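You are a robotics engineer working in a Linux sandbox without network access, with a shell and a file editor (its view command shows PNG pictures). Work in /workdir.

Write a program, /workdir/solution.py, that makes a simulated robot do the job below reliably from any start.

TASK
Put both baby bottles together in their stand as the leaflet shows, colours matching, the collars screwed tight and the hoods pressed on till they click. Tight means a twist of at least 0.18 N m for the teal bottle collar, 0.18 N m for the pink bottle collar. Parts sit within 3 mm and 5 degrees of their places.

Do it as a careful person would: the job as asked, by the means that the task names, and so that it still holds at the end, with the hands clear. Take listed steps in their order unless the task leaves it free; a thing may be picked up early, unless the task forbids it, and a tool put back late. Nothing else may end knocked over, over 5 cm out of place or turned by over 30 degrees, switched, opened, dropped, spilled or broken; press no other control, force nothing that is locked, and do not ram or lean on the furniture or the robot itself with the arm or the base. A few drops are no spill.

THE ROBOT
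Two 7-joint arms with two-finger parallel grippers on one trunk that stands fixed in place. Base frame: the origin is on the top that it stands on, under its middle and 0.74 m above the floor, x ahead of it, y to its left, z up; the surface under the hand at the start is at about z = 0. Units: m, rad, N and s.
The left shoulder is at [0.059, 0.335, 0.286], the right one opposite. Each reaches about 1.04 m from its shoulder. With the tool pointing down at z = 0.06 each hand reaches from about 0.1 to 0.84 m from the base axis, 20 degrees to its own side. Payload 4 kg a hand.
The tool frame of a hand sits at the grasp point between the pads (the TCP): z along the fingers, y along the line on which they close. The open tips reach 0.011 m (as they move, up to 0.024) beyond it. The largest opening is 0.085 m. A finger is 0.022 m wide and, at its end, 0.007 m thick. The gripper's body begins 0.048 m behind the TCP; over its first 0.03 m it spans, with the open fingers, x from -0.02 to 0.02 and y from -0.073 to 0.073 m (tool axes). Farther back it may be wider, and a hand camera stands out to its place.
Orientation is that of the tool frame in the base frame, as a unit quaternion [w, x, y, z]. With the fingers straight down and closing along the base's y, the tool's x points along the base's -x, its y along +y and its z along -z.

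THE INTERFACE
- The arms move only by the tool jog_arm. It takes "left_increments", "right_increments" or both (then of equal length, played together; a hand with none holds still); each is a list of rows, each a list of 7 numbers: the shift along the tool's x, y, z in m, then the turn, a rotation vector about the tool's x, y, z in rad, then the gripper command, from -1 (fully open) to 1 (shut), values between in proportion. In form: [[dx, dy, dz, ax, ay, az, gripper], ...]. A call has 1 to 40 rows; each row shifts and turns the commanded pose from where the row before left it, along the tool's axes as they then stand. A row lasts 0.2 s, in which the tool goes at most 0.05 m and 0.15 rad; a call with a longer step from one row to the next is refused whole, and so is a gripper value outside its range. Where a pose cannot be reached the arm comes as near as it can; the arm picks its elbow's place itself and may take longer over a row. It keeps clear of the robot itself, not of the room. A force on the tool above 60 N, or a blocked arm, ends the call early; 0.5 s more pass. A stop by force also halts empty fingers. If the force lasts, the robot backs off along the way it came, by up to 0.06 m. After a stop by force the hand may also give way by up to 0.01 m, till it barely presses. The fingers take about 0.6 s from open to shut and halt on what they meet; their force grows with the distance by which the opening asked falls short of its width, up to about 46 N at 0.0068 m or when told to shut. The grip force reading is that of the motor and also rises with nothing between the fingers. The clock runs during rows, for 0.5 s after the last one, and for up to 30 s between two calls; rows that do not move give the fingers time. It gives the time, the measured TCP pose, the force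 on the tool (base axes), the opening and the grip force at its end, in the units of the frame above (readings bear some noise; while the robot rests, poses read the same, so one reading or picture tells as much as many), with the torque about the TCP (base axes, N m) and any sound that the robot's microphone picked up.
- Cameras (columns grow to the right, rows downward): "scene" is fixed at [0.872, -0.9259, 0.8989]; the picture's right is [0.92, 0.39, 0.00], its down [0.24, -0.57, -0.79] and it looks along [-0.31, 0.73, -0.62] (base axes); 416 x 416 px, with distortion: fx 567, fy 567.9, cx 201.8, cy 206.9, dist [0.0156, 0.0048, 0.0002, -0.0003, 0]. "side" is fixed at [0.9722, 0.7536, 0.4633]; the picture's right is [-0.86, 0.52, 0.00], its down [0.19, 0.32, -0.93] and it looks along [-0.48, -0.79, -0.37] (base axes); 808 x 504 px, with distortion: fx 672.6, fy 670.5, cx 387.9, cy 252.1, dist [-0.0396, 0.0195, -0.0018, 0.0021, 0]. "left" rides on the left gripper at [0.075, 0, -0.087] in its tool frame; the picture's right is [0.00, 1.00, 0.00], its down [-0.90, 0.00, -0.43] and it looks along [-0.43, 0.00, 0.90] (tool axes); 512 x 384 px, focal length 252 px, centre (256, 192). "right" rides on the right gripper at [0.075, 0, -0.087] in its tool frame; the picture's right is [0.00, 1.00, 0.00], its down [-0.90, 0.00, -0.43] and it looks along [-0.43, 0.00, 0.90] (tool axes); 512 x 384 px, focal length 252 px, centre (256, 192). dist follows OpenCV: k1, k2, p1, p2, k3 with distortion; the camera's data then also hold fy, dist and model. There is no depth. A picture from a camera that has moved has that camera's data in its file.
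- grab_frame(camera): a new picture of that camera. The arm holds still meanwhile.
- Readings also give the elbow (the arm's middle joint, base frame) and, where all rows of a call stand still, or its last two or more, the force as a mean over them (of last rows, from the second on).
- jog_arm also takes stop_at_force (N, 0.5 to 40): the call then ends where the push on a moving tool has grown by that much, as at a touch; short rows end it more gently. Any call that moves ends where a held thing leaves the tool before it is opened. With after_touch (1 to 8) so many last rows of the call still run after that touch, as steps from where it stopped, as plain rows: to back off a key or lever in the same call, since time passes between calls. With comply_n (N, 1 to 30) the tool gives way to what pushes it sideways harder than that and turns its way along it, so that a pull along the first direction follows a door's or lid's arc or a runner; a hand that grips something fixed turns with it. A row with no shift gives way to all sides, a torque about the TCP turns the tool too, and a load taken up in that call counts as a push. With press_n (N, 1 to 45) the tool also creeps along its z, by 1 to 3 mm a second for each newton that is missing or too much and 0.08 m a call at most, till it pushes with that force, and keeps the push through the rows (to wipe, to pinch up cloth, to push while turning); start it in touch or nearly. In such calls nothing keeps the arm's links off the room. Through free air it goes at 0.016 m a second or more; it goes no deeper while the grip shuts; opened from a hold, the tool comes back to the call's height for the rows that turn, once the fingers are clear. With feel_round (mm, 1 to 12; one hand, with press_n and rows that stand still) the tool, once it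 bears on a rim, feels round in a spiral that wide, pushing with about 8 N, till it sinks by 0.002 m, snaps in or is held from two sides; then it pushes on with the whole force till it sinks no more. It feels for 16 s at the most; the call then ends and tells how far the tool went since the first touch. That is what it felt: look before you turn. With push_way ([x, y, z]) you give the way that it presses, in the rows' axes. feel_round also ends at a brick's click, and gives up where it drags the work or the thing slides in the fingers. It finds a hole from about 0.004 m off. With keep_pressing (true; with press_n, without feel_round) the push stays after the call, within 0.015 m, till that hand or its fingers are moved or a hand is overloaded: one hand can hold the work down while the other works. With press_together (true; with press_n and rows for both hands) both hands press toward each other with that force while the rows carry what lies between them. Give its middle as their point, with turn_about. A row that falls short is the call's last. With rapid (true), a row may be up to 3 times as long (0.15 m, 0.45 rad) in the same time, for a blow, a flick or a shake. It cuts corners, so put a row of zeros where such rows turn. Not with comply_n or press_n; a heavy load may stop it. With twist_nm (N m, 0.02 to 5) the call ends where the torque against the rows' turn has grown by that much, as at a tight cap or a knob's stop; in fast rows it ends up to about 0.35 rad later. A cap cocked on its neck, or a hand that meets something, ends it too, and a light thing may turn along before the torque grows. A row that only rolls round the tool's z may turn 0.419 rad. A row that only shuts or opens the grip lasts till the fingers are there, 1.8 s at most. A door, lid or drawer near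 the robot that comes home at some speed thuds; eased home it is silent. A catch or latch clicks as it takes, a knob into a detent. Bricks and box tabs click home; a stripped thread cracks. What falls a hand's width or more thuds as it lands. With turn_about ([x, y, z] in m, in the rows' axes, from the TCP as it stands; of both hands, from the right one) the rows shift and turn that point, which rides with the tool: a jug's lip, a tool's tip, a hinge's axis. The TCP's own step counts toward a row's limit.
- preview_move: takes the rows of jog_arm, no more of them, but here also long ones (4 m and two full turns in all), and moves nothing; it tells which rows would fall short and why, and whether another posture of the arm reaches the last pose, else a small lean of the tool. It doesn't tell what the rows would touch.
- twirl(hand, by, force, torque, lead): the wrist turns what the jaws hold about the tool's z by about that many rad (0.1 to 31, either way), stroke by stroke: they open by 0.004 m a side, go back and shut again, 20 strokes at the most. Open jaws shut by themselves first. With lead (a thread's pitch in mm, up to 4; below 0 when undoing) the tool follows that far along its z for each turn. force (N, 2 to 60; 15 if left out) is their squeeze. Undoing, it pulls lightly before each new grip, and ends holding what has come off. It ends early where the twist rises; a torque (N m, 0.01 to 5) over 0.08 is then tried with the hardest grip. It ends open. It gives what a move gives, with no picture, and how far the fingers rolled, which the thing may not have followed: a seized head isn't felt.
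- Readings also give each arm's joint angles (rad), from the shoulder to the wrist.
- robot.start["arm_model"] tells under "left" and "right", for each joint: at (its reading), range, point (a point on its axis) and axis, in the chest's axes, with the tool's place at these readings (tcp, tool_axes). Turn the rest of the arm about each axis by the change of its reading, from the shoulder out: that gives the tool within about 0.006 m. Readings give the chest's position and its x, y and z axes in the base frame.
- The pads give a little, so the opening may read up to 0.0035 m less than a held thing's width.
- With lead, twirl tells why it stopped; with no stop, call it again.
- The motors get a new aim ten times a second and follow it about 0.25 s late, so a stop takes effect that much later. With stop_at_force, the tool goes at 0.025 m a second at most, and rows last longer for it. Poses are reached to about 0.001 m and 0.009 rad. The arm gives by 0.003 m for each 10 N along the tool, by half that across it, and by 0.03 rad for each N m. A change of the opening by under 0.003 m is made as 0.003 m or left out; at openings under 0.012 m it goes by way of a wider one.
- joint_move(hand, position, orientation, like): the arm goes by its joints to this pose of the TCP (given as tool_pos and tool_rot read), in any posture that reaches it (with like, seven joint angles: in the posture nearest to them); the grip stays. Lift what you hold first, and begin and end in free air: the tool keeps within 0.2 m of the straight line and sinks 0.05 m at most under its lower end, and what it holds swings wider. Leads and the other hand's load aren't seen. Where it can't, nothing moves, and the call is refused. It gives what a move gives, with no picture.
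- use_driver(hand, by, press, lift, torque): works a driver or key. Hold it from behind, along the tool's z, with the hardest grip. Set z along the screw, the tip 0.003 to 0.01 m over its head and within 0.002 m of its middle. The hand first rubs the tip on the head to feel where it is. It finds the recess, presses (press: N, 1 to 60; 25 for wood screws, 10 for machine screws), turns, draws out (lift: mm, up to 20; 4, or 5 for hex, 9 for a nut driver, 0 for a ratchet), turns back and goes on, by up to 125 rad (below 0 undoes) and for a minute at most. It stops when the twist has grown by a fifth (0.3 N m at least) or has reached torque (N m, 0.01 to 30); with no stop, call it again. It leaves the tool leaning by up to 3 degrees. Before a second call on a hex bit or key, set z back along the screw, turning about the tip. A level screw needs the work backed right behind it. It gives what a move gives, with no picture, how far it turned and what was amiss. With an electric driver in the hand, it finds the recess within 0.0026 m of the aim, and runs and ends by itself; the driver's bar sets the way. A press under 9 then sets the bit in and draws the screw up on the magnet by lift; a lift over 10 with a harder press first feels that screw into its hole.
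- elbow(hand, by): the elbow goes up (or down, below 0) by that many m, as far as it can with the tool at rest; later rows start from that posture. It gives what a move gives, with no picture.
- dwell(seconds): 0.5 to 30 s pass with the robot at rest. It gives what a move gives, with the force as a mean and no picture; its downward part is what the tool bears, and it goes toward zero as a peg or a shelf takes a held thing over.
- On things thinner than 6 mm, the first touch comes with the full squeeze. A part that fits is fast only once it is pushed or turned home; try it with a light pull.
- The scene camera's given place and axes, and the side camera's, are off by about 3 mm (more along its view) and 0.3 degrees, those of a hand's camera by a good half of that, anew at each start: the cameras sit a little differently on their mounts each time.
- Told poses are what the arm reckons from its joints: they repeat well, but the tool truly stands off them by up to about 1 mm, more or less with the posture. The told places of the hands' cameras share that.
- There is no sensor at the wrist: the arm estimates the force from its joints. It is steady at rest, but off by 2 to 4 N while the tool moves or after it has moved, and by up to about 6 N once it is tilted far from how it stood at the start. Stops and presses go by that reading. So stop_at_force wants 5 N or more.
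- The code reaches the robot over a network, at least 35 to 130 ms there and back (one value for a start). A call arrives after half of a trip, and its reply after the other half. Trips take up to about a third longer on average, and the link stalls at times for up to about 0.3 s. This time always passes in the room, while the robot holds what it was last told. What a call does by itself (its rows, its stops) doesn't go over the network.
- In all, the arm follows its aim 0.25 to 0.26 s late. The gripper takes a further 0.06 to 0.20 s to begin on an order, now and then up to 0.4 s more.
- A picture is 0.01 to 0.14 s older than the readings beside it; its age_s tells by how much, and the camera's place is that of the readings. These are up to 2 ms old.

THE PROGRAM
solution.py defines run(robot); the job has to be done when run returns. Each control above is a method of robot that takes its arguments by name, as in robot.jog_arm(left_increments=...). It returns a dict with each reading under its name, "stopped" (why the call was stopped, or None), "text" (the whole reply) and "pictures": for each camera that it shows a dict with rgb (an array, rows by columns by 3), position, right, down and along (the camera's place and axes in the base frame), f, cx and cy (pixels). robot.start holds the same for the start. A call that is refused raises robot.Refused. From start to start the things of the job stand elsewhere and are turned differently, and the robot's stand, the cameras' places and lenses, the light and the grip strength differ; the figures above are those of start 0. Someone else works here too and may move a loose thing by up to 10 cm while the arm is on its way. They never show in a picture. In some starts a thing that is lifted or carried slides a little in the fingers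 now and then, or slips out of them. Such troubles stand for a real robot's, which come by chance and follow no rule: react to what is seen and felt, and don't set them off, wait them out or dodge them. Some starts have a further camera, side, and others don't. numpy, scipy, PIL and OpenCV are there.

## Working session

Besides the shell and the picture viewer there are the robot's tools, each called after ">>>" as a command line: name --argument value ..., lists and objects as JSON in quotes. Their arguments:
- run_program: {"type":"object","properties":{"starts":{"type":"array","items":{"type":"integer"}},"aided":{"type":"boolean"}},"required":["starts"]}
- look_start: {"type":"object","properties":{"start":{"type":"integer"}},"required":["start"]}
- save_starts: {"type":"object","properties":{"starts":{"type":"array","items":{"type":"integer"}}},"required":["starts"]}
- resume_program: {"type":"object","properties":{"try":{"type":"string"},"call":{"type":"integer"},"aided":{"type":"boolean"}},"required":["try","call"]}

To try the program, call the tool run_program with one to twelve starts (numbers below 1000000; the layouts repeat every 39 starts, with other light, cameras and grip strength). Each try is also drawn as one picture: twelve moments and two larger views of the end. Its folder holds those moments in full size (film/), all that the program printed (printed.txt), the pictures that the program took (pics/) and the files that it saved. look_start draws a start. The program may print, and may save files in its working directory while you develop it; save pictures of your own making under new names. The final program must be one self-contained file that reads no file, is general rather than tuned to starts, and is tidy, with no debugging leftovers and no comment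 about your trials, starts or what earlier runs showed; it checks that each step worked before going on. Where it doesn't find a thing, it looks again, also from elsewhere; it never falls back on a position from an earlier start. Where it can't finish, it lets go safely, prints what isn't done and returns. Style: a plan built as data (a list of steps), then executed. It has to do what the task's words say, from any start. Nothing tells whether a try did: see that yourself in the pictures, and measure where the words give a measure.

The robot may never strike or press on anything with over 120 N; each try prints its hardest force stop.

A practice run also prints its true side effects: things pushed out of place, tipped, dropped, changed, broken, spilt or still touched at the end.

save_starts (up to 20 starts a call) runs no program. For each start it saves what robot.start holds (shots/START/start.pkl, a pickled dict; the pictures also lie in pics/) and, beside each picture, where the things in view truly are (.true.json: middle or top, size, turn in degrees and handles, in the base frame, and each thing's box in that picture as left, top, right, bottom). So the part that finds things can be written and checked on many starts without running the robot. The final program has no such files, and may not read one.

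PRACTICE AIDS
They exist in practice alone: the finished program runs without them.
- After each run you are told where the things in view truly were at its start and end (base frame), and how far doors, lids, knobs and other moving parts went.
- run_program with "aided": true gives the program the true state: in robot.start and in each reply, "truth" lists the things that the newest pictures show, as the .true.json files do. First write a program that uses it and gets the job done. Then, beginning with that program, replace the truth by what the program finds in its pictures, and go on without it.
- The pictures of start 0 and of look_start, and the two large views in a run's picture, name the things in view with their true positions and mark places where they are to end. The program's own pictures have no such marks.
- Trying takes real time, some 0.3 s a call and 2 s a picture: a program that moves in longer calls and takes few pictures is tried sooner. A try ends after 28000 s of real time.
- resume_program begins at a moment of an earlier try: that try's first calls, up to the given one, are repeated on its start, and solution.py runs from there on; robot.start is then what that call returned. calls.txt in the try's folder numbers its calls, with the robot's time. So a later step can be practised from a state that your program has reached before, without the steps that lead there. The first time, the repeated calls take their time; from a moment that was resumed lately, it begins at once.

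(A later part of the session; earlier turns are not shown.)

```bash
cd /workdir && cat src/j_job.py
```

```text
# ---------------------------------------------------------------- the job

ATTEMPTS = 7
SCREW_GRIP_HEIGHT = 0.0365
COLLAR_CROWN = 0.047
MOST_STROKES = 7
SCREW_PRESS = 32
SCREW_STROKE = 4.4
TIGHT_TWIST = 0.22


@dataclass(frozen=True)
class Step:
    """One thing to do to one part, and the state that the part is in once it is done."""
    action: str
    kind: str
    hue: str
    outcome: str

    def __str__(self):
        return f"{self.action.replace('_', ' ')} the {self.hue} {self.kind}"


LEAFLET = (
    ("bottle", [("set_in", "seated")]),
    ("vent", [("set_in", "seated")]),
    ("nipple", [("set_in", "seated")]),
    ("collar", [("set_in", "seated"), ("screw_tight", "fastened")]),
    ("hood", [("set_in", "seated"), ("press_on", "fastened")]),
)
PLAN = [Step(action, kind, hue, outcome)
        for kind, actions in LEAFLET for hue in HUES for action, outcome in actions]


class Worker:
    """Carries out the steps of the plan."""

    def __init__(self, robot):
        self.rig, self.scene = Rig(robot), Scene()
        self.planner = Planner(self.rig, self.scene)
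        self.eyes = Eyes(self.rig, self.scene, self.planner)
        self.origins = {}

    def arms_for(self, point):
        return sorted(self.rig.arms, key=lambda arm: np.linalg.norm(point - arm.shoulder))

    def engage(self, arm):
        """Get the other arm out of this one's way."""
        other = self.rig.other(arm)
        if other.pose[1, 3] * other.outward < 0.44 or other.pose[2, 3] < 0.3:
            other.move(self.planner.parking(other))
            other.square_up()
        return arm

    def set_in(self, part):
        arm = next((arm for arm in self.rig.arms if arm.load is part), None) or self.pick_up(part)
        if arm.load:
            if not self.planner.placement(self.engage(arm), self.scene.place_of(part)):
                arm = self.engage(self.hand_over(arm))
            self.set_down(arm, part)
            if not self.eyes.check_seat(arm, part):
                raise Setback(f"the {part.name} doesn't sit in its place")

    def pick_up(self, part):
        scene, eyes = self.scene, self.eyes
        if part.pose is None or part.state == "lost":
            place = scene.place_of(part)
            last = place if part.pose is None else part.pose
            arm = self.engage(self.arms_for(last[:3, 3])[0])
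            if np.linalg.norm((last - place)[:2, 3]) < 0.04 and eyes.check_seat(arm, part):
                return arm
            if part.state == "lost":
                eyes.find(arm, part)
        arms = self.arms_for(part.middle)
        self.engage(arms[0])
        move = self.planner.grasp(part, arms)
        arm = self.engage(move.arm)
        arm.asked = FULL_OPENING
        views = eyes.look_round(arm, part.middle, yaw_and_lean(move.pose)[0])
        eyes.confirm(part, views)

        move, before = self.planner.grasp(part, [arm]), part.pose
        arm.asked = move.opening
        arm.move(move.path)
        eyes.confirm(part, views + [eyes.look(arm)])
        sway = turn(swing(before[:3, 2], part.pose[:3, 2]))
        pose = frame(part.middle, sway) @ frame(-part.middle_at(before)) @ move.pose
        self.origins[part] = part.pose
        self.close_on(arm, part, pose, move.hold)
        eyes.look(arm)
        arm.move(self.planner.lift(arm))
        return arm

    def close_on(self, arm, part, pose, hold):
        """Bring the open fingers round a part, and grip it."""
        arm.move(glide(arm.pose, backed(pose, STANDOFF)))
        if arm.feel_towards(pose, stride=0.005) > 0.003:
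            tips = [(0, side * (arm.width / 2 + 0.005), reach(arm.width)) for side in (1, -1)]
            self.scene.bumps += [(x, y, 0.008, z) for x, y, z in carry(arm.pose, tips)]
            raise Setback(f"the fingers met something beside the {part.name}")
        if not arm.grip(part, hold.girth):
            raise Setback(f"the fingers met no {part.name}")
        miss = inverse(arm.pose) @ pose
        miss[1, 3] = 0
        arm.take(part, miss @ inverse(hold.pose))

    def hand_over(self, giver):
        """Pass a part to the other hand, which takes it from above."""
        part, taker, planner = giver.load, self.rig.other(giver), self.planner
        for pose, hold in planner.handovers(giver, part, Hold(inverse(giver.seat), giver.girth, 0)):
            path = planner.route(giver, pose, glide(pose, backed(pose, PARTING)))
            if path and planner.approach(taker, pose @ giver.seat @ hold.pose):
                break
        else:
            raise Setback(f"there is no way to hand the {part.name} over")
        giver.move(path)
        self.eyes.look(giver)
        path = planner.approach(taker, part.pose @ hold.pose)
        if not path:
            raise Setback(f"the {taker.side} arm has no way to the {part.name}")
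        taker.asked = hold.girth + PLAY
        taker.move(path)
        self.eyes.look(giver)
        self.close_on(taker, part, part.pose @ hold.pose, hold)
        giver.load = None
        self.draw_back(giver, PARTING)
        return taker

    def set_down(self, arm, part):
        scene, eyes, seat = self.scene, self.eyes, SEATS[part.kind]
        place = scene.place_of(part)
        top = place[:3, 3] + UP * (seat.clear - seat.home - 0.015)
        views = eyes.look_round(arm, top, yaw_and_lean(self.way_to(arm, place).pose)[0])
        offset = eyes.sight_stack(arm, part.hue, views)
        hover = self.lower_onto(arm, shifted(scene.place_of(part), offset))
        if part.pose[2, 3] > seat.release:
            arm.move(glide(arm.pose, hover))
            raise Setback(f"the {part.name} doesn't go in")
        arm.unload()
        self.draw_back(arm, STANDOFF)

    def put_aside(self, arm):
        """Stand a held part where it was taken from."""
        part = arm.load
        origin = self.origins[part]
        foot = origin[:3, 3] if part.kind == "vent" else part.middle_at(origin) * [1, 1, 0]
        self.lower_onto(self.engage(arm), standing(foot))
        self.scene.put(arm.unload(), part.pose)
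        self.draw_back(arm, STANDOFF)

    def way_to(self, arm, place):
        move = self.planner.placement(arm, place)
        if not move:
            raise Setback(f"there is no way to set the {arm.load.name} down")
        return move

    def lower_onto(self, arm, place):
        """Lower a held part onto a place till it touches; returns the tool's pose above it."""
        move, seat = self.way_to(arm, place), SEATS[arm.load.kind]
        arm.move(move.path)
        self.eyes.look(arm)
        pose = upright_tool(arm.seat, place[:3, 3], yaw_and_lean(move.pose)[0])
        hover = shifted(pose, UP * (seat.clear - seat.home))
        arm.move(glide(arm.pose, hover))
        arm.feel_towards(shifted(pose, -UP * 0.003), stride=0.003)
        return hover

    @staticmethod
    def draw_back(arm, distance):
        arm.open_to(arm.girth + PLAY)
        arm.move(glide(arm.pose, backed(arm.pose, distance), stride=0.02))

    def stack_top(self, part):
        """The arm that is to work on a seated part, and the point on its axis at its foot."""
        arm = self.engage(self.arms_for(part.middle)[0])
        views = self.eyes.look_round(arm, part.middle, easy_yaw(arm, part.middle))
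        offset = self.eyes.sight_stack(arm, part.hue, views)
        return arm, self.scene.place_of(part)[:3, 3] + offset

    def hover_over(self, arm, point, height):
        """Bring the upright tool over a point; returns its pose at that point."""
        goals = [tool_pose(point + UP * height, arm.yaw + yaw) for yaw in (0, 1, -1, 2, -2, np.pi)]
        arm.move(self.planner.reach_any(arm, goals, "reach over the stand"))
        return tool_pose(point, arm.yaw)

    def screw_tight(self, collar):
        """Turn the collar while pressing on it, so that the bottle stays put till it is tight."""
        arm, foot = self.stack_top(collar)
        arm.asked, press = GRIPS["collar"].width + PLAY, SCREW_PRESS
        spot = self.hover_over(arm, foot + UP * (SCREW_GRIP_HEIGHT + 0.001), 0.06)[:3, 3]
        for _ in range(MOST_STROKES):
            way = np.sign(arm.chain.forward(arm.joints)[2][6] @ arm.pose[:3, 2])
            arm.move(rolled(arm.pose, -way * arm.joints[6] - SCREW_STROKE / 2, 0.17))
            self.grip_crown(arm, tool_pose(spot, arm.yaw))
            spot[2], sunk, twist = self.stroke(arm, press)
            arm.move(glide(arm.pose, tool_pose(spot + UP * 0.025, arm.yaw)))
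            if sunk < 0.0006 and spot[2] < TIGHT_COLLAR + SCREW_GRIP_HEIGHT + 0.003:
                if twist > TIGHT_TWIST:
                    collar.state = "fastened"
                    collar.pose = self.scene.place_of(collar)
                    break
                press = min(press + 5, 42)
        arm.move(glide(arm.pose, backed(arm.pose, 0.045)))
        if collar.state != "fastened":
            raise Setback(f"the {collar.name} doesn't come tight")

    @staticmethod
    def grip_crown(arm, pose):
        """Grip the narrow top of a collar, with the fingertips just over its shoulder."""
        for _ in range(5):
            arm.move(glide(arm.pose, backed(pose, 0.01)))
            arm.feel_towards(pose)
            arm.open_to(COLLAR_CROWN - 0.009)
            gripping = arm.is_gripping()
            if gripping and abs(arm.width - COLLAR_CROWN) < 0.004:
                return
            too_low = arm.width > COLLAR_CROWN
            arm.open_to(GRIPS["collar"].width + PLAY)
            pose = backed(pose, 0.002 if too_low else -0.003)
        raise Setback("the fingers missed the collar")

    @staticmethod
    def stroke(arm, press):
        """One turn of the wrist; returns the height reached, its late descent, and the twist."""
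        twists, heights = [], []
        for _ in range(4):
            arm.press(rolled(arm.pose, SCREW_STROKE / 4, 0.11), press)
            twists.append(arm.reading("wrist_torque")[2])
            heights.append(arm.pose[2, 3])
        arm.ease_off()
        arm.open_to(GRIPS["collar"].width + PLAY)
        twist = np.mean(twists[1:]) - arm.reading("wrist_torque")[2]
        return heights[-1] + 0.001, heights[0] - heights[-1], twist

    def press_on(self, hood):
        """Press the hood's crown with shut fingertips till it clicks."""
        arm, foot = self.stack_top(hood)
        arm.asked = 0.0
        pose = self.hover_over(arm, foot + UP * (hood.height + reach(0.0)), 0.03)
        arm.feel_towards(backed(pose, -0.005), stride=0.003)
        for force in (20, 30, 38, 45):
            arm.press([arm.pose] * 8, force)
            if "snap" in self.rig.reply["text"]:
                hood.state = "fastened"
                break
        arm.ease_off()
        arm.move(glide(arm.pose, backed(pose, 0.03)))
        arm.asked = FULL_OPENING
        if hood.state != "fastened":
            self.eyes.check_seat(arm, hood)
            raise Setback(f"the {hood.name} didn't click")

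    def recover(self):
        """After a setback, draw low hands back up; an empty one opens first."""
        for arm in self.rig.arms:
            with suppress(Setback):
                arm.play([arm.pose])
            if not arm.load:
                arm.open_to(max(arm.width + 0.01, 0.06))
            if arm.pose[2, 3] < 0.22:
                clear = backed(arm.pose, 0.0 if arm.load else 0.04)
                arm.play(glide(arm.pose, clear, stride=0.02) + glide(clear, shifted(clear, UP * 0.06)))

    def is_done(self, step):
        return self.scene.parts[step.kind, step.hue].state in (step.outcome, "fastened")

    def attempt(self, action, *arguments):
        """Try something a few times over; returns whether it worked."""
        for _ in range(ATTEMPTS):
            try:
                action(*arguments)
                return True
            except Setback as setback:
                print(f"setback: {setback}")
                with suppress(Setback):
                    self.recover()
        return False


def run(robot):
    worker = Worker(robot)
    stuck = set() if worker.attempt(worker.eyes.survey) else set(HUES)
    for step in PLAN:
        part = worker.scene.parts[step.kind, step.hue]
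        if step.hue not in stuck and not worker.attempt(getattr(worker, step.action), part):
            stuck.add(step.hue)
            for arm in worker.rig.arms:
                if arm.load:
                    worker.attempt(worker.put_aside, arm)
    for arm in worker.rig.arms:
        worker.attempt(worker.engage, arm)
    left = [str(step) for step in PLAN if not worker.is_done(step)]
    print("not done: " + "; ".join(left) if left else "done: both bottles are put together")
```

```bash
cd /workdir && cat src/i_eyes.py
```

```text
# ---------------------------------------------------------------- looking

# Stations of the survey: how far ahead, how far to the arm's own side, and the tool's yaw.
SURVEYS = (
    ((0.42, 0.24, 0.0), (0.60, 0.24, 0.0), (0.55, 0.24, 1.6), (0.54, 0.24, 3.1), (0.36, 0.24, 3.1)),
    ((0.30, 0.36, 3.1), (0.45, 0.42, 4.2), (0.62, 0.36, 3.1), (0.62, 0.18, 1.6), (0.36, 0.18, 1.6)),
)
SURVEY_HEIGHT = 0.33
SEARCH_ORDER = ("collar", "hood", "bottle", "vent", "nipple")
HELD_FAST = (0.0003, 0.0003, 0.0003, 0.005, 0.005, 0.005)
HELD_LOOSELY = (0.004, 0.0006, 0.004, 0.03, 0.12, 0.01)
SLIDES = ((0, 0, 0), (0, 0, 0.007), (0, 0, 0.014), (0.006, 0, 0.003), (-0.006, 0, 0.003))
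IN_STAND = (0.002, 0.002, 0.0005, 0.02, 0.02, 0.02)


class Eyes:
    """The hand cameras, and what they tell about the scene."""

    def __init__(self, rig, scene, planner):
        self.rig, self.scene, self.planner = rig, scene, planner
        self.mounts, self.balances = {arm.side: np.zeros(6) for arm in rig.arms}, {}

    def look(self, arm):
        """A new view; a part in the fingers is measured in it, and then masked out."""
        picture = self.rig.robot.grab_frame(camera=arm.side)["pictures"][arm.side]
        view = View(picture, arm.side, arm.pose, arm.width).remount(self.mounts[arm.side])
        if arm.side in self.balances:
            view.develop(self.balances[arm.side])
        if arm.load:
            self.measure_load(arm, view)
            view.hide(arm.load.solids, arm.load.pose)
        return view

    @staticmethod
    def measure_load(arm, view):
        """Notice whether a held part gives to the pads, and whether it has slid between them."""
        part, tool, axes = arm.load, arm.pose, arm.pose[:3, :3]

        def as_held(factor):
            part.squash(factor)
            return fit(part, part.pose, [view], HELD_FAST, spans=(4, 3, 3), axes=axes).support

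        unmoved = as_held(max((1.0, min(arm.width / arm.girth, 1.0)), key=as_held))
        starts = [shifted(part.pose, axes @ slide) for slide in SLIDES]
        best = max((fit(part, start, [view], HELD_LOOSELY, axes=axes) for start in starts),
                   key=lambda found: found.support)
        ends = np.array([UP * 0.0, UP * part.height])
        moved = np.linalg.norm(carry(best.pose, ends) - carry(part.pose, ends), axis=1).max()
        if moved > 1.006 and best.support > max(unmoved + 0.25, 0.45):
            part.pose, arm.seat = best.pose, inverse(tool) @ best.pose

    def look_round(self, arm, point, yaw):
        """Views of a point from both sides, the nearer side first."""
        across = tool_pose(point, yaw)[:3, 1] @ (point - arm.pose[:3, 3])
        views = []
        for side in (1, -1) if across > 0 else (-1, 1):
            arm.move(self.planner.viewpoint(arm, point, yaw, side))
            views.append(self.look(arm))
        return views

    def sweep(self, stations):
        """Views of the whole table, taken with both arms."""
        views = []
        for ahead, aside, yaw in stations:
            paths = {}
            for arm in self.rig.arms:
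                goals = [tool_pose((ahead, aside * arm.outward, SURVEY_HEIGHT + rise),
                                   (yaw + turned) * arm.outward)
                         for turned, rise in product((0, 0.5, -0.5, 1.5, -1.5), (0, 0.08))]
                paths[arm] = self.planner.reach_any(arm, goals, "survey the table")
            self.rig.move(paths)
            views += [self.look(arm) for arm in self.rig.arms]
        return views

    def survey(self):
        """Find everything, and settle the cameras' colours and mounts on the way."""
        scene, views = self.scene, []
        things = [scene.leaflet, scene.stand] + [scene.parts[kind, hue]
                                                 for kind in SEARCH_ORDER for hue in HUES]
        for stations in SURVEYS:
            views += self.sweep(stations)
            for side in self.mounts:
                own = [view for view in views if view.side == side]
                self.balances[side] = Balance(own)
                for view in own:
                    view.develop(self.balances[side])
            volume = Volume(views)
            for thing in things:
                if thing.pose is None:
                    self.search(thing, volume)
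            if all(thing.pose is not None for thing in things):
                break
        scene.holders.clear()
        scene.sort_twins()
        self.calibrate(views, [thing for thing in things if thing.pose is not None])
        scene.map_clutter(views)

    def calibrate(self, views, things):
        marks = [thing for thing in things if thing is not self.scene.leaflet]
        for _ in range(2):
            for side in self.mounts:
                own = [view for view in views if view.side == side]
                spreads = [grounded(thing, thing.pose)[1] for thing in marks]
                self.mounts[side] = mount_error(own, marks, spreads)
                for view in own:
                    view.remount(self.mounts[side])
            for thing in things:
                self.scene.put(thing, rest(thing, thing.pose, views, self.scene.located()).pose)

    def search(self, thing, volume):
        leaflet = self.scene.leaflet
        if leaflet.pose is not None and not volume.forgetful:
            volume.forget(leaflet.gap(volume.cells) < 0.008)
        found = search(thing, volume, self.scene.located() + self.scene.ghosts)
        if found:
            self.scene.put(thing, found.pose)
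        return bool(found)

    def find(self, arm, thing):
        """Look for a lost thing round where it was last seen, then all over the table."""
        views = []
        if thing.pose is not None:
            spot = thing.middle * [1, 1, 0]
            for yaw in easy_yaw(arm, spot) + np.array([-0.8, 0.8]):
                views += self.look_round(arm, spot + UP * 0.1, yaw)
            if self.search(thing, Volume(views, spot[:2] - 0.2, spot[:2] + 0.2)):
                return
        for stations in SURVEYS:
            views += self.sweep(stations)
            if self.search(thing, Volume(views)):
                return
        raise Setback(f"the {thing.name} is nowhere to be seen")

    def confirm(self, thing, views):
        """Fit a loose thing anew; it counts as lost unless the newest view shows it there."""
        others = self.scene.located()
        found = rest(thing, thing.pose, views, others)
        newest = fit(thing, found.pose, views[-1:], RESTING, others, spans=(3,))
        if min(found.support, newest.support) < 0.3:
            thing.state = "lost"
            raise Setback(f"the {thing.name} isn't where it was")
        self.scene.put(thing, found.pose)

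    def sight_stack(self, arm, hue, views):
        """Where the top of a stack, or its empty hole, is: as an offset from its due place."""
        scene = self.scene
        try:
            self.confirm(scene.stand, views)
        except Setback:
            self.find(arm, scene.stand)
            raise
        stack = scene.stack(hue)
        if not stack:
            return np.zeros(3)
        found = fit(stack[0], stack[0].pose, views, IN_STAND, scene.located(), riders=stack[1:])
        top = stack[-1].middle
        return (carry(found.pose @ inverse(stack[0].pose), top) - top) * [1, 1, 0]

    def check_seat(self, arm, part):
        """Whether a part is seen to sit in its place; if not, it counts as loose or lost."""
        place = self.scene.place_of(part)
        views = self.look_round(arm, part.middle_at(place), arm.yaw)
        part.pose, part.state = place, "seated"
        found = fit(part, place, views, FREE, self.scene.located())
        x, y, z = part.middle_at(found.pose) - part.middle
        if found.support < 0.3:
            part.state = "lost"
        elif np.hypot(x, y) > 0.007 or abs(z) > 0.005 or found.pose[2, 2] < np.cos(0.17):
            self.scene.put(part, found.pose)
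        return part.in_place
```

```bash
cd /workdir && cat src/a_geometry.py src/b_gripper.py src/c_things.py
```

```text
"""Assemble two baby bottles in their stand: bottles, vents, nipples, collars, hoods.

Every part is a body of revolution. The hand cameras find it by its colour and fit its
outline, a small planner picks a grasp that is clear of everything else, and each step
of the plan is checked by sight, feel or sound before the next one begins.
"""
import heapq
from contextlib import suppress
from dataclasses import dataclass, field
from functools import lru_cache
from itertools import islice, product

import cv2
import numpy as np
from scipy.spatial import cKDTree
from scipy.spatial.distance import cdist
from scipy.spatial.transform import Rotation

UP = np.array([0.0, 0.0, 1.0])
MM = 0.001


# ---------------------------------------------------------------- geometry

def unit(v):
    v = np.asarray(v, float)
    return v / max(np.linalg.norm(v), 1e-12)


def turn(vector):
    """The rotation matrix of a rotation vector."""
    return cv2.Rodrigues(np.asarray(vector, float))[0]


def turn_vector(matrix):
    return Rotation.from_matrix(matrix).as_rotvec()


def angle_between(a, b):
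    return float(np.arccos(np.clip(unit(a) @ unit(b), -1, 1)))


def swing(a, b):
    """The rotation vector of the shortest turn from direction a to direction b."""
    axis = np.cross(a, b)
    if np.linalg.norm(axis) < 1e-9:
        axis = np.cross(a, np.roll(np.abs(a), 1) + [0.1, 0.0, 0.0])
    return unit(axis) * angle_between(a, b)


def frame(position=(0, 0, 0), rotation=np.eye(3)):
    pose = np.eye(4)
    pose[:3, :3], pose[:3, 3] = rotation, position
    return pose


def inverse(pose):
    return frame(-pose[:3, :3].T @ pose[:3, 3], pose[:3, :3].T)


def carry(pose, points):
    """Points given in a frame, expressed in that frame's parent."""
    return np.asarray(points) @ pose[:3, :3].T + pose[:3, 3]


def shifted(pose, shift):
    return frame(pose[:3, 3] + shift, pose[:3, :3])


def backed(pose, distance):
    """A tool pose drawn back along its own fingers."""
    return shifted(pose, -distance * pose[:3, 2])


def standing(foot, axis=UP):
    """The pose of a body of revolution with its foot and axis as given."""
    return frame(foot, turn(swing(UP, unit(axis))))


def tool_pose(position, yaw, lean=(0, 0, 0)):
    """Fingers down, turned by yaw about the vertical, then leant by a rotation vector."""
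    return frame(position, turn(lean) @ turn(UP * yaw) @ np.diag([-1.0, 1.0, -1.0]))


def yaw_and_lean(pose):
    lean = swing(-UP, pose[:3, 2])
    side = turn(-lean) @ pose[:3, 1]
    return float(np.arctan2(-side[0], side[1])), lean


def wrapped(angle):
    return (angle + np.pi) % (2 * np.pi) - np.pi
# ---------------------------------------------------------------- the gripper

FULL_OPENING = 0.085


def reach(width):
    """How far the fingertips stand beyond the TCP at this opening."""
    return np.sqrt(0.0575 ** 2 - (width / 2 - 0.0057) ** 2) - 0.033


def slab(near, far):
    """The corners of a solid between two rectangles, each (x0, x1, y0, y1, z) in mm."""
    return np.array([[(x, y, end[4]) for y in end[2:4] for x in end[:2]]
                     for end in (near, far)]).reshape(8, 3) * MM


def finger_slabs(width):
    """Pads, finger links and palm in the tool's frame."""
    pad, tip = width / 2 / MM, reach(width) / MM
    heel = (-14, 14, pad + 1, pad + 33, tip - 45)
    one = [slab((-11, 11, pad, pad + 9, tip), (-11, 11, pad, pad + 17, tip - 36)),
           slab((-13, 13, pad + 1, pad + 15, tip - 34), heel),
           slab((-19, 19, pad + 1, pad + 33, tip - 42), (-19, 19, 8, 74, -85))]
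    palm = slab((-20, 20, -30, 30, -48), (-37, 37, -42, 42, -78))
    return one + [corners * [1, -1, 1] for corners in one] + [palm]


def wrist_slabs():
    """The gripper's base, the camera and the wrist in the tool's frame."""
    return [slab((-55, 38, -42, 42, -83), (-45, 38, -42, 42, -145)),
            slab((68, 97, -45, 45, -84), (35, 97, -50, 50, -130)),
            slab((-45, 80, -50, 50, -142), (-45, 80, -50, 50, -165)),
            slab((-42, 42, -42, 42, -190), (-45, 45, -45, 45, -310))]


def lattice(corners, spacing):
    """Points that fill a slab."""
    cube = corners.reshape(2, 2, 2, 3)
    for axis in range(3):
        length = np.linalg.norm(np.diff(cube, axis=axis), axis=-1).max()
        weights = np.linspace([1, 0], [0, 1], 2 + int(length / spacing))
        cube = np.moveaxis(np.tensordot(weights, cube, (1, axis)), 0, axis)
    return cube.reshape(-1, 3)


@lru_cache(maxsize=64)
def hand_balls(width):
    """Balls (x, y, z, radius) that cover the hand, more amply the farther from its tips."""
    points = np.vstack([lattice(corners, 0.012) for corners in finger_slabs(width)]
                       + [lattice(corners, 0.03) for corners in wrist_slabs()])
    return np.c_[points, np.minimum(0.002 + 0.08 * (reach(width) - points[:, 2]), 0.012)]
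# ---------------------------------------------------------------- the things

@dataclass(frozen=True)
class Colour:
    """Ranges of tint (pink +, teal -, bare wood 0), of coolness and of brightness."""
    tint: tuple
    cool: tuple
    least_light: float
    leeway: tuple


COLOURS = {
    "pink": Colour((0.115, 0.30), (0.01, 0.07), 0.3, (0.035, 0.06)),
    "teal": Colour((-0.50, -0.21), (-0.02, 0.05), 0.2, (0.07, 0.06)),
    "pink trim": Colour((0.09, 0.30), (-0.04, 0.07), 0.4, (0.04, 0.06)),
    "teal trim": Colour((-0.50, -0.10), (-0.08, 0.04), 0.3, (0.05, 0.06)),
    "pale pink": Colour((0.055, 0.07), (0.02, 0.05), 0.7, (0.025, 0.05)),
    "pale teal": Colour((-0.12, -0.10), (0.0, 0.03), 0.7, (0.04, 0.05)),
    "blue": Colour((-0.25, -0.05), (0.18, 0.50), 0.2, (0.08, 0.09)),
    "honey": Colour((-0.03, -0.022), (-0.14, -0.06), 0.7, (0.009, 0.035)),
    "clear": Colour((-0.035, -0.015), (-0.01, 0.03), 0.7, (0.02, 0.035)),
    "paper": Colour((-0.025, -0.005), (-0.02, 0.03), 0.5, (0.02, 0.035)),
    "wood": Colour((-0.012, 0.06), (-0.30, -0.07), 0.3, (0.015, 0.025)),
}

SPOKES = np.array([(np.cos(a), np.sin(a), 0.0) for a in np.arange(36) * np.pi / 18])


def circle(radius, height):
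    return (SPOKES * radius + UP * height) * MM


@dataclass
class Border:
    """A line on a thing's surface where a colour ends, or where a dark hollow begins."""
    points: np.ndarray
    outward: np.ndarray
    facing: np.ndarray
    colour: str
    hollow: bool = False


def band(radius, low, high, colour):
    return [Border(circle(radius, height), way * UP + 0 * SPOKES, SPOKES, colour)
            for height, way in ((low, -1), (high, 1))]


def ring(offset, inner, outer, height, colour):
    return [Border(circle(radius, height) + [offset, 0, 0], way * SPOKES, UP + 0 * SPOKES, colour)
            for radius, way in ((inner, -1), (outer, 1))]


def mouth(radius, height, way, colour):
    return Border(circle(radius, height), -SPOKES, way * UP + 0 * SPOKES, colour, hollow=True)


def sheet(corners, colour):
    """The four borders of a flat sheet whose corners run anticlockwise."""
    facing = unit(np.cross(corners[1] - corners[0], corners[2] - corners[1]))
    ones = np.ones((24, 1))
    return [Border(np.linspace(a, b, 26)[1:-1], ones * unit(np.cross(b - a, facing)),
                   ones * facing, colour) for a, b in zip(corners, np.roll(corners, -1, 0))]


# Each part is a stack of convex solids, given by (radius, height) pairs in mm.
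PROFILES = {
    "bottle": [[(22.5, 0), (26, 5), (26, 79), (21, 88)], [(21, 88), (21, 98)]],
    "vent": [[(5.3, 0), (5.3, 60)], [(13, 60), (17, 66.5)], [(20.5, 66), (20.5, 68)],
             [(8.3, 68), (8.3, 81)]],
    "nipple": [[(20.5, 0), (20.5, 3)], [(15.5, 3), (15.5, 12), (14, 18.5), (10.5, 23.5), (6, 27)],
               [(5, 27), (6.2, 37), (5.3, 40), (3.7, 42)]],
    "collar": [[(27.5, 0), (27.5, 15)], [(23.5, 15), (23.5, 21)]],
    "hood": [[(27.5, 0), (26.3, 34), (24.5, 41), (20.5, 46.5), (12, 49.5), (3, 50)]],
}
HUES = ("pink", "teal")
HOLE_OFFSET = {"pink": 0.055, "teal": -0.055}
STAND_SIZE, STAND_CORNER = np.array([0.2, 0.088, 0.03]), 0.015
BOARD_TOP, HOLDER_TOP, VENT_IN_HOLDER = 0.009, 0.082, 0.022
LEAFLET_FACE = np.array([(0.0965, -0.21, 0.005), (0.0965, 0.21, 0.005),
                         (-0.0535, 0.21, 0.265), (-0.0535, -0.21, 0.265)])


@dataclass(eq=False)
class Thing:
    """Something that is looked for; a part's pose has its origin at the foot, z up its axis.

    Its state is one of loose, lost, held, seated and fastened.
    """
    kind: str
    hue: str = ""
    colour: str = ""
    borders: list = field(default_factory=list)
    pose: np.ndarray = None
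    state: str = "loose"

    def __post_init__(self):
        self.name = f"{self.hue} {self.kind}".strip()
        self.profile = [np.array(solid) * MM for solid in PROFILES.get(self.kind, [])]
        self.height = max((solid[-1, 1] for solid in self.profile), default=0.0)
        self.radius = max((solid[:, 0].max() for solid in self.profile), default=0.0)
        self.squash(1.0)

    def squash(self, factor):
        """Narrow it along its own y, as the pads do to a soft part."""
        self.solids = [np.vstack([circle(r, z) for r, z in solid]) * [1, factor, 1]
                       for solid in PROFILES.get(self.kind, [])]

    def middle_at(self, pose):
        return carry(pose, UP * self.height / 2)

    @property
    def middle(self):
        return self.middle_at(self.pose)

    @property
    def in_place(self):
        return self.state in ("seated", "fastened")

    def lowest_at(self, pose):
        return carry(pose, np.vstack(self.solids))[:, 2].min()

    def is_holstered(self, pose):
        """Whether this is a vent that stands, which it only does with its tube in something."""
        return self.kind == "vent" and self.state != "held" and pose[2, 2] > 0.9

    def shown(self, pose, points):
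        """Which of its points aren't sunk in a holder, a bottle or the stand."""
        if self.is_holstered(pose):
            return (points - pose[:3, 3]) @ pose[:3, 2] > 0.0655
        return points[:, 2] > (STAND_SIZE[2] if self.in_place else -1)

    def gap(self, points):
        """Roughly how far points are from it; below zero inside."""
        x, y, z = np.moveaxis(carry(inverse(self.pose), points), -1, 0)
        if self.kind == "stand":
            length, width, _ = STAND_SIZE / 2 - STAND_CORNER
            sideways = box_gap(np.abs(x) - length, np.abs(y) - width) - STAND_CORNER
            return box_gap(sideways, z - STAND_SIZE[2])
        if self.kind == "leaflet":
            (front, side, low), (back, _, top) = LEAFLET_FACE[1:3]
            normal = unit([top - low, front - back])
            face = (x - front) * normal[0] + (z - low) * normal[1]
            return box_gap(np.maximum.reduce([face, z - top, -front - x]), np.abs(y) - side)
        radius = np.hypot(x, y)
        return np.min([box_gap(radius - np.interp(z, solid[:, 1], solid[:, 0]),
                               np.maximum(solid[0, 1] - z, z - solid[-1, 1]))
                       for solid in self.profile], axis=0)


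def box_gap(*excesses):
    outside = np.sqrt(sum(np.maximum(excess, 0) ** 2 for excess in excesses))
    return outside + np.minimum(np.maximum.reduce(excesses), 0)


def make_stand():
    rings = [ring(HOLE_OFFSET[hue], 27.5, 33, 30, f"{hue} trim") for hue in HUES]
    return Thing("stand", borders=rings[0] + rings[1])


def make_leaflet():
    return Thing("leaflet", borders=sheet(LEAFLET_FACE, "paper"))


def make_part(kind, hue):
    colour = {"bottle": "clear", "vent": "blue", "nipple": "honey", "collar": hue,
              "hood": f"pale {hue}"}[kind]
    borders = {"bottle": band(26, 64.5, 76.5, f"{hue} trim"),
               "collar": [mouth(15, 21, 1, colour), mouth(23, 0, -1, colour)],
               "hood": [mouth(24, 0, -1, colour)]}.get(kind, [])
    return Thing(kind, hue, colour, borders)


@dataclass(frozen=True)
class Grip:
    """How a part is held from above: its width there, and heights for the fingertips.

    Squeezes are tried in turn till it is held. Waists are (height, width) pairs where it
    can be taken from any side, to be handed over.
    """
    width: float
    tips: tuple
    squeezes: tuple
    waists: tuple


@dataclass(frozen=True)
class Seat:
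    """Heights of a part's foot: in place, clear over its stack, and highest to let it go."""
    home: float
    clear: float
    release: float


GRIPS = {
    "bottle": Grip(0.052, (0.052, 0.062, 0.040), (0.02,),
                   ((0.028, 0.052), (0.012, 0.052), (0.045, 0.052), (0.065, 0.052))),
    "vent": Grip(0.018, (0.070,), (0.0055, 0.009), ((0.061, 0.041),)),
    "nipple": Grip(0.032, (0.005,), (0.0065, 0.011, 0.015), ((0.002, 0.041),)),
    "collar": Grip(0.055, (0.004, 0.007), (0.02,), ((0.007, 0.055),)),
    "hood": Grip(0.054, (0.017, 0.010), (0.008, 0.014), ((0.012, 0.054), (0.026, 0.053))),
}
SEATS = {
    "bottle": Seat(0.007, 0.045, 0.012),
    "vent": Seat(0.039, 0.120, 0.047),
    "nipple": Seat(0.107, 0.135, 0.119),
    "collar": Seat(0.100, 0.162, 0.109),
    "hood": Seat(0.109, 0.162, 0.117),
}
TIGHT_COLLAR = 0.094
```

```bash
cd /workdir && cat src/d_sight.py src/e_search.py
```

```text
# ---------------------------------------------------------------- pictures

def pinhole(local, focal, centre):
    return centre + focal * local[..., :2] / np.maximum(local[..., 2:], 1e-3)


class View:
    """One picture of a hand camera, with the tool's pose and the fingers masked out."""

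    def __init__(self, picture, side, tool, width):
        self.side, self.rgb = side, picture["rgb"]
        axes = np.column_stack([picture[name] for name in ("right", "down", "along")])
        self.told = frame(picture["position"], Rotation.from_matrix(axes).as_matrix())
        self.remount(np.zeros(6))
        self.focal = picture["f"]
        self.centre = np.array([picture["cx"], picture["cy"]]) - 0.5
        self.open, self.maps = np.ones(self.rgb.shape[:2], np.float32), {}
        self.hide(finger_slabs(width), tool)

    def hide(self, solids, pose):
        covered = np.zeros(self.open.shape, np.uint8)
        for corners in solids:
            fill_hull(covered, self.project(carry(pose, corners)))
        self.open *= 1 - cv2.dilate(covered, np.ones((7, 7), np.uint8))

    def remount(self, mount):
        self.mount, self.camera = mount, self.told @ frame(mount[:3], turn(mount[3:]))
        return self

    def project(self, points):
        return pinhole(carry(inverse(self.camera), points), self.focal, self.centre)

    def develop(self, balance):
        """Split the picture into tint, coolness and brightness."""
        smooth = cv2.GaussianBlur(np.float32(self.rgb), (0, 0), 0.8)
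        self.maps = dict(zip(("tint", "cool", "light"), balance.split(smooth)))
        self.maps["gloom"] = -5 * np.minimum(self.maps["light"], 1.0)
        return self

    def remoteness(self, name):
        """How far each pixel is from a colour; about 1 where it stops passing for it."""
        if name not in self.maps:
            colour, maps = COLOURS[name], self.maps
            gaps = [(maps["tint"] - np.clip(maps["tint"], *colour.tint)) / colour.leeway[0],
                    (maps["cool"] - np.clip(maps["cool"], *colour.cool)) / colour.leeway[1],
                    np.maximum(1 - maps["light"] / colour.least_light, 0) / 0.25]
            self.maps[name] = np.minimum(np.sqrt(sum(gap ** 2 for gap in gaps)), 5)
        return self.maps[name]


def likeness(remoteness):
    return 1 / (1 + remoteness ** 4)


def fill_hull(image, pixels):
    cv2.fillConvexPoly(image, cv2.convexHull(np.int32(np.clip(pixels, -4e3, 4e3).round())), 1)


def sample(image, pixels):
    flat = np.float32(pixels).reshape(-1, 2)
    grid = np.resize(flat, (len(flat) // 1024 + 1, 1024, 2))
    values = cv2.remap(image, grid, None, cv2.INTER_LINEAR)
    return values.ravel()[:len(flat)].reshape(pixels.shape[:-1])


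class Balance:
    """One camera's white balance: paper is to be grey, and the table to have no tint."""

    def __init__(self, views):
        table = np.mgrid[0.35:0.64:0.005, -0.35:0.35:0.005, 0:1].reshape(3, -1).T
        seen = []
        for view in views:
            pixels = view.project(table)
            columns, rows = pixels[sample(view.open, pixels) > 0.99].astype(int).T
            seen.append(np.log(view.rgb[rows, columns] + 1.0))
        seen = np.vstack(seen)
        level = seen.mean(axis=1, keepdims=True)
        self.wood = np.exp(np.median(seen - level, axis=0) + np.median(level))
        self.gains = np.array([1.39, 1.11, 0.7]) / self.wood
        colours = np.vstack([cv2.blur(view.rgb, (5, 5))[view.open > 0][::7] for view in views])
        tint, cool, light = self.split(colours)
        pale = (np.abs(tint + 0.025) < 0.02) & (np.abs(cool - 0.01) < 0.1) & (light > 0.6)
        if pale.sum() > 200:
            pale &= cool > np.percentile(cool[pale], 85) - 0.04
            self.gains = 1 / np.median(colours[pale], axis=0)

    def split(self, colours):
        def hue(values):
            red, green, blue = np.moveaxis(np.float32(values * self.gains), -1, 0)
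            total = red + green + blue + 0.01
            return (red - green + 0.465 * (blue - green)) / total, (blue - green) / total, total

        (tint, cool, total), (wood_tint, _, wood_total) = hue(colours), hue(self.wood)
        return tint - np.float32(wood_tint), cool, total / np.float32(wood_total)


# ---------------------------------------------------------------- fitting outlines

@dataclass
class Trace:
    """Points of a thing that should lie on an edge in one picture."""
    points: np.ndarray
    pixels: np.ndarray
    normals: np.ndarray
    colour: str
    hollow: bool = False

    def only(self, keep):
        return Trace(self.points[keep], self.pixels[keep], self.normals[keep],
                     self.colour, self.hollow)


def quarter_turned(tangents):
    return tangents[:, ::-1] * [1, -1] / (np.linalg.norm(tangents, axis=1)[:, None] + 1e-9)


def within(hull, pixels):
    normals = quarter_turned(np.roll(hull, -1, axis=0) - hull)
    return (pixels @ normals.T - (hull * normals).sum(axis=1)).max(axis=1) < 0.5


def silhouette(thing, pose, view):
    """The rim of each solid as a camera sees it, less what the other solids cover."""
    hulls, rims = [], []
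    for solid in thing.solids:
        points = carry(pose, solid)
        pixels = view.project(points)
        order = cv2.convexHull(np.float32(pixels), returnPoints=False).ravel()
        hulls.append(pixels[order])
        loop = np.r_[order, order[0]]
        sides = np.diff(pixels[loop], axis=0)
        run = np.r_[0, np.cumsum(np.linalg.norm(sides, axis=1))]
        stops = np.arange(0, run[-1], max(3.0, run[-1] / 80))
        side = np.searchsorted(run, stops, "right") - 1
        part = ((stops - run[side]) / (run[side + 1] - run[side]))[:, None]
        rims.append(Trace(points[loop[side]] * (1 - part) + points[loop[side + 1]] * part,
                          pixels[loop[side]] + sides[side] * part,
                          quarter_turned(sides[side]), thing.colour))
    for rim, own in zip(rims, hulls):
        covered = [within(hull, rim.pixels + rim.normals) for hull in hulls if hull is not own]
        yield rim.only(~np.any(covered, axis=0)) if covered else rim


def traces(thing, pose, view):
    yield from silhouette(thing, pose, view)
    for border in thing.borders:
        points, facing = carry(pose, border.points), border.facing @ pose[:3, :3].T
        rays = view.camera[:3, 3] - points
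        pixels = view.project(points)
        along = np.cross(border.outward @ pose[:3, :3].T, facing)
        normals = quarter_turned(view.project(points + along * MM) - pixels)
        faces = (rays * facing).sum(axis=1) > 0.2 * np.linalg.norm(rays, axis=1)
        yield Trace(points, pixels, normals, border.colour, border.hollow).only(faces)


def find_edges(trace, view, span):
    """How far along its normal each point's edge lies, in pixels, and how clear it is."""
    steps = np.arange(-span - 2, span + 3)
    pixels = trace.pixels[:, None] + trace.normals[:, None] * steps[:, None]
    remote = sample(view.remoteness(trace.colour), pixels)
    signal = sample(view.maps["gloom"], pixels) if trace.hollow else remote
    rise = signal[:, 3:-1] - signal[:, 1:-3] + 0.5 * (signal[:, 4:] - signal[:, :-4])
    clarity = np.tanh(np.maximum(rise, 0) / 1.5) * sample(view.open, pixels)[:, 2:-2]
    clarity *= likeness(np.minimum(remote[:, :-4], remote[:, 1:-3]))
    peaks = (rise[:, 1:-1] >= rise[:, :-2]) & (rise[:, 1:-1] > rise[:, 2:])
    merit = clarity[:, 1:-1] * peaks * np.exp(-0.5 * (steps[3:-3] / span) ** 2)
    rows, best = np.arange(len(merit)), merit.argmax(axis=1) + 1
    before, at, after = (rise[rows, best + shift] for shift in (-1, 0, 1))
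    fraction = np.clip(0.5 * (after - before) / np.maximum(2 * at - before - after, 1e-6), -1, 1)
    return best - span + fraction, clarity[rows, best] * peaks[rows, best - 1]


def cover_of(view, others, thing, pose):
    """The pixels where something else stands in front of a thing."""
    cover = np.zeros(view.open.shape, np.uint8)
    eye = view.camera[:3, 3]
    distance = np.linalg.norm(thing.middle_at(pose) - eye)
    for other in others:
        if other is not thing and np.linalg.norm(other.middle - eye) < distance:
            for solid in other.solids:
                fill_hull(cover, view.project(carry(other.pose, solid)))
    return view.open * (1 - cv2.dilate(cover, np.ones((5, 5), np.uint8)))


def measure(thing, pose, view, visible, span):
    """The visible points of a thing, their normals, and the offset and clarity of their edges."""
    found = [(np.empty((0, 3)), np.empty((0, 2)), np.empty(0), np.empty(0))]
    for trace in traces(thing, pose, view):
        seen = sample(visible, trace.pixels) > 0.99
        trace = trace.only(seen & thing.shown(pose, trace.points))
        if len(trace.points):
            found.append((trace.points, trace.normals, *find_edges(trace, view, span)))
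    return [np.concatenate(column) for column in zip(*found)]


def slopes(view, points, normals, pivot):
    """Pixels along each normal for a shift of the points, and for a turn about the pivot."""
    local = carry(inverse(view.camera), points)
    depth = np.maximum(local[:, 2:], 1e-3)
    pull = np.c_[normals, -(normals * local[:, :2]).sum(axis=1) / depth[:, 0]]
    pull = (view.focal * pull / depth) @ view.camera[:3, :3].T
    return np.c_[pull, np.cross(points - pivot, pull)]


def evidence(thing, pose, view, visible, span, pivot):
    """The normal equations of one view for a thing's motion, and how many points met an edge.

    The view itself may be a little out of place, and may show edges a little swollen.
    """
    points, normals, offsets, clarity = measure(thing, pose, view, visible, span)
    rows = slopes(view, points, normals, pivot)
    rows = np.c_[rows, rows[:, :3] * 0.6 * MM, np.full(len(rows), 0.6)]
    weights = clarity / (1 + (3 * offsets / span) ** 2)
    full, pull = rows.T @ (rows * weights[:, None]), rows.T @ (weights * offsets)
    excuse = full[:6, 6:] @ np.linalg.inv(full[6:, 6:] + np.eye(4))
    return (full[:6, :6] - excuse @ full[6:, :6], pull[:6] - excuse @ pull[6:],
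            np.array([clarity @ (np.abs(offsets) < 2), len(offsets)]))


def in_view(view, thing, pose):
    points = np.vstack(thing.solids + [border.points for border in thing.borders])[::5]
    return sample(view.open, view.project(carry(pose, points))).mean() > 0.15


@dataclass
class Fit:
    """A pose, the share of the outline that met an edge, and how many points that was."""
    pose: np.ndarray
    support: float
    points: float


def fit(thing, start, views, spread, others=(), spans=(10, 8, 6, 4, 3, 3), axes=np.eye(3),
        riders=()):
    """Draw a thing's outline onto the edges, within a spread along and about the given axes.

    Riders are parts that sit on it; they move along, and their outlines count too.
    """
    members = [(thing, start)] + [(rider, rider.pose) for rider in riders]
    sightings = [(member, pose, view, cover_of(view, others, member, pose))
                 for member, pose in members for view in views if in_view(view, member, pose)]
    basis = np.kron(np.eye(2), axes)
    stiffness = basis @ np.diag(1 / np.square(spread)) @ basis.T
    centre, motion, met, count = thing.middle_at(start), np.eye(4), 0, 0
    for span in spans if sightings else ():
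        pivot = carry(motion, centre)
        terms = [evidence(member, motion @ pose, view, visible, span, pivot)
                 for member, pose, view, visible in sightings]
        matrix, vector, (met, count) = (sum(column) for column in zip(*terms))
        moved = np.r_[pivot - centre, turn_vector(motion[:3, :3])]
        step = np.linalg.solve(matrix + stiffness, vector - stiffness @ moved)
        motion = frame(pivot + step[:3], turn(step[3:])) @ frame(-pivot) @ motion
    return Fit(motion @ start, met / max(count, 1), met)


def mount_error(views, things, spreads):
    """How one camera sits off its told place, from things seen with the hand turned about."""
    matrix = np.diag(1 / np.square([0.001, 0.001, 0.002, 0.002, 0.002, 0.003]))
    vector = -matrix @ views[0].mount
    for thing, spread in zip(things, spreads):
        joint, pull = np.diag(np.r_[1 / np.square(spread), np.zeros(6)]), np.zeros(12)
        for view in views:
            if in_view(view, thing, thing.pose):
                visible = cover_of(view, things, thing, thing.pose)
                block, push, _ = evidence(thing, thing.pose, view, visible, 4, thing.middle)
                axes = view.camera[:3, :3]
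                lever = np.cross(axes.T, thing.middle - view.camera[:3, 3]).T
                link = np.c_[np.eye(6), -np.block([[axes, lever], [0 * axes, axes]])]
                joint, pull = joint + link.T @ block @ link, pull + link.T @ push
        excuse = joint[6:, :6] @ np.linalg.inv(joint[:6, :6])
        matrix = matrix + joint[6:, 6:] - excuse @ joint[:6, 6:]
        vector = vector + pull[6:] - excuse @ pull[:6]
    return views[0].mount + np.linalg.solve(matrix, vector)
# ---------------------------------------------------------------- searching

CELL, LAYER = 0.005, 0.006
FREE = (0.01, 0.01, 0.004, 0.3, 0.3, 0.3)
RESTING = (0.01, 0.01, 0.0007, 0.1, 0.1, 0.1)
LEVEL = (0.01, 0.01, 0.0003, 0.002, 0.002, 0.2)
RESTING_TILTS = {"bottle": (90, 55), "vent": (77,), "nipple": (112,), "collar": (90,),
                 "hood": (96,)}


class Volume:
    """The space over the table, each cell with the colours that the views show there."""

    def __init__(self, views, low=(0.0, -0.7), high=(1.0, 0.7)):
        self.views, self.low, self.shares, self.forgetful = views, np.array(low), {}, False
        cells = np.mgrid[0:0.11:LAYER, low[0]:high[0]:CELL, low[1]:high[1]:CELL]
        self.cells = np.float32(np.stack([cells[1], cells[2], cells[0]], axis=-1))
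        self.pixels = [np.float32(view.project(self.cells)) for view in views]
        self.seen = sum(sample(view.open, pixels) for view, pixels in zip(views, self.pixels))

    def share(self, colour):
        if colour not in self.shares:
            votes = sum(sample(likeness(view.remoteness(colour)) * view.open, pixels)
                        for view, pixels in zip(self.views, self.pixels))
            self.shares[colour] = votes / (self.seen + 0.5)
        return self.shares[colour]

    def forget(self, cells):
        self.seen = np.where(cells, 1e3, self.seen)
        self.shares, self.forgetful = {}, True

    def mean_share(self, colour, points):
        """For every place on the table, the mean share of a colour at points set down there."""
        share = self.share(colour)
        total = np.zeros(share.shape[1:], np.float32)
        steps = np.round(points / [CELL, CELL, LAYER]).astype(int)
        steps = steps[steps[:, 2] < len(share)]
        rows, columns = total.shape
        for x, y, z in steps:
            total[max(-x, 0):rows - max(x, 0), max(-y, 0):columns - max(y, 0)] += \
                share[max(z, 0), max(x, 0):rows + min(x, 0), max(y, 0):columns + min(y, 0)]
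        return total / max(len(steps), 1)


def probes(thing, pose):
    """By colour, points that should show it and points round about that should not."""
    groups = {}
    if thing.solids:
        levels = np.vstack([np.linspace(solid[0], solid[-1], 2 + int(np.ptp(solid[:, 1]) / 0.02))
                            for solid in thing.profile]) / MM
        groups[thing.colour] = [[circle(0.7 * r, z)[::6] for r, z in levels],
                                [circle(r + 14, z)[::6] for r, z in levels]]
    for border in thing.borders:
        if border.hollow and (pose[:3, :3] @ border.facing[0])[2] < 0.5:
            continue
        inside, outside = groups.setdefault(border.colour, [[], []])
        inside.append((border.points - 0.003 * border.outward)[::2])
        outside.append((border.points + 0.014 * border.outward)[::2])
    for colour, sides in groups.items():
        sides = [carry(pose, np.vstack(points)) for points in sides]
        yield colour, *(points[thing.shown(pose, points)] for points in sides)


def resting_poses(thing):
    """The ways in which a thing may rest, with its middle over the origin."""
    if not thing.solids:
        return [frame(rotation=turn(UP * yaw)) for yaw in np.radians(np.arange(0, 360, 4))]
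    axes = [UP, -UP] + [np.sin(tilt) * spoke + np.cos(tilt) * UP for spoke in SPOKES[::2]
                        for tilt in np.radians(RESTING_TILTS[thing.kind])]
    poses = [standing(-axis * thing.height / 2, axis) for axis in axes]
    return [shifted(pose, UP * ((VENT_IN_HOLDER if thing.is_holstered(pose) else 0.005)
                                - thing.lowest_at(pose))) for pose in poses]


def guesses(thing, volume, count, others):
    """The likeliest poses of a thing by colour alone, no two of them alike."""
    found, taken = [], np.zeros(volume.cells.shape[1:3], bool)
    for other in others:
        if other is not thing and other.solids and thing.solids:
            gaps = np.linalg.norm(volume.cells[0, ..., :2] - other.middle[:2], axis=-1)
            taken |= gaps < other.radius + 0.4 * thing.radius
    for pose in resting_poses(thing):
        scores = np.prod([np.maximum(volume.mean_share(colour, inside)
                                     - 0.7 * volume.mean_share(colour, outside), 0)
                          + 0.08 * (colour != thing.colour and bool(thing.solids))
                          for colour, inside, outside in probes(thing, pose)], axis=0)
        scores[taken] = 0
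        for _ in range(3):
            x, y = np.unravel_index(scores.argmax(), scores.shape)
            found.append((scores[x, y], shifted(pose, volume.cells[0, x, y])))
            scores[max(x - 8, 0):x + 9, max(y - 8, 0):y + 9] = 0
    kept, axis = [], 2 if thing.solids else 0
    for score, pose in sorted(found, key=lambda entry: -entry[0]):
        near = [other for _, other in kept
                if np.linalg.norm(thing.middle_at(pose) - thing.middle_at(other)) < 0.04]
        alike = any(angle_between(pose[:3, axis], other[:3, axis]) < 0.55 for other in near)
        if score > 0 and len(kept) < count and len(near) < 4 and not alike:
            kept.append((score, pose))
    return kept


def grounded(thing, pose):
    """The nearest pose in which a part truly rests, and how freely it may leave that pose."""
    if not thing.solids:
        return frame(pose[:3, 3] * [1, 1, 0], turn(turn_vector(pose[:3, :3]) * UP)), LEVEL
    floors = np.array([VENT_IN_HOLDER] if thing.is_holstered(pose) else [0, BOARD_TOP])
    if thing.lowest_at(pose) > floors.max() + 0.01:
        return pose, FREE
    spread, axis = RESTING, pose[:3, 2]
    if thing.is_holstered(pose) or abs(axis[2]) > np.cos(np.radians(4)):
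        axis = UP * np.sign(axis[2])
        pose, spread = standing(thing.middle_at(pose) - axis * thing.height / 2, axis), LEVEL
    return shifted(pose, UP * min(floors - thing.lowest_at(pose), key=abs)), spread


def rest(thing, start, views, others=()):
    """Fit a thing that lies or stands about, beginning from a rough pose."""
    loose = fit(thing, start, views, FREE if thing.solids else LEVEL, others)
    pose, spread = grounded(thing, loose.pose)
    return fit(thing, pose, views, spread, others, spans=(4, 3, 3))


def search(thing, volume, others):
    """The best fit of a thing anywhere in a volume that no other part takes up, or None."""
    best, best_merit = None, 0
    for score, pose in guesses(thing, volume, 12, others):
        if 0.8 * score ** 0.5 < best_merit:
            break
        found = rest(thing, pose, volume.views, others)
        upright = not thing.solids or found.pose[2, 2] > 0.8
        merit = found.support * score ** 0.5 * (1.0 if upright else 0.85)
        if found.support > 0.4 and found.points > 25 and merit > best_merit:
            best, best_merit = found, merit
    return best
```

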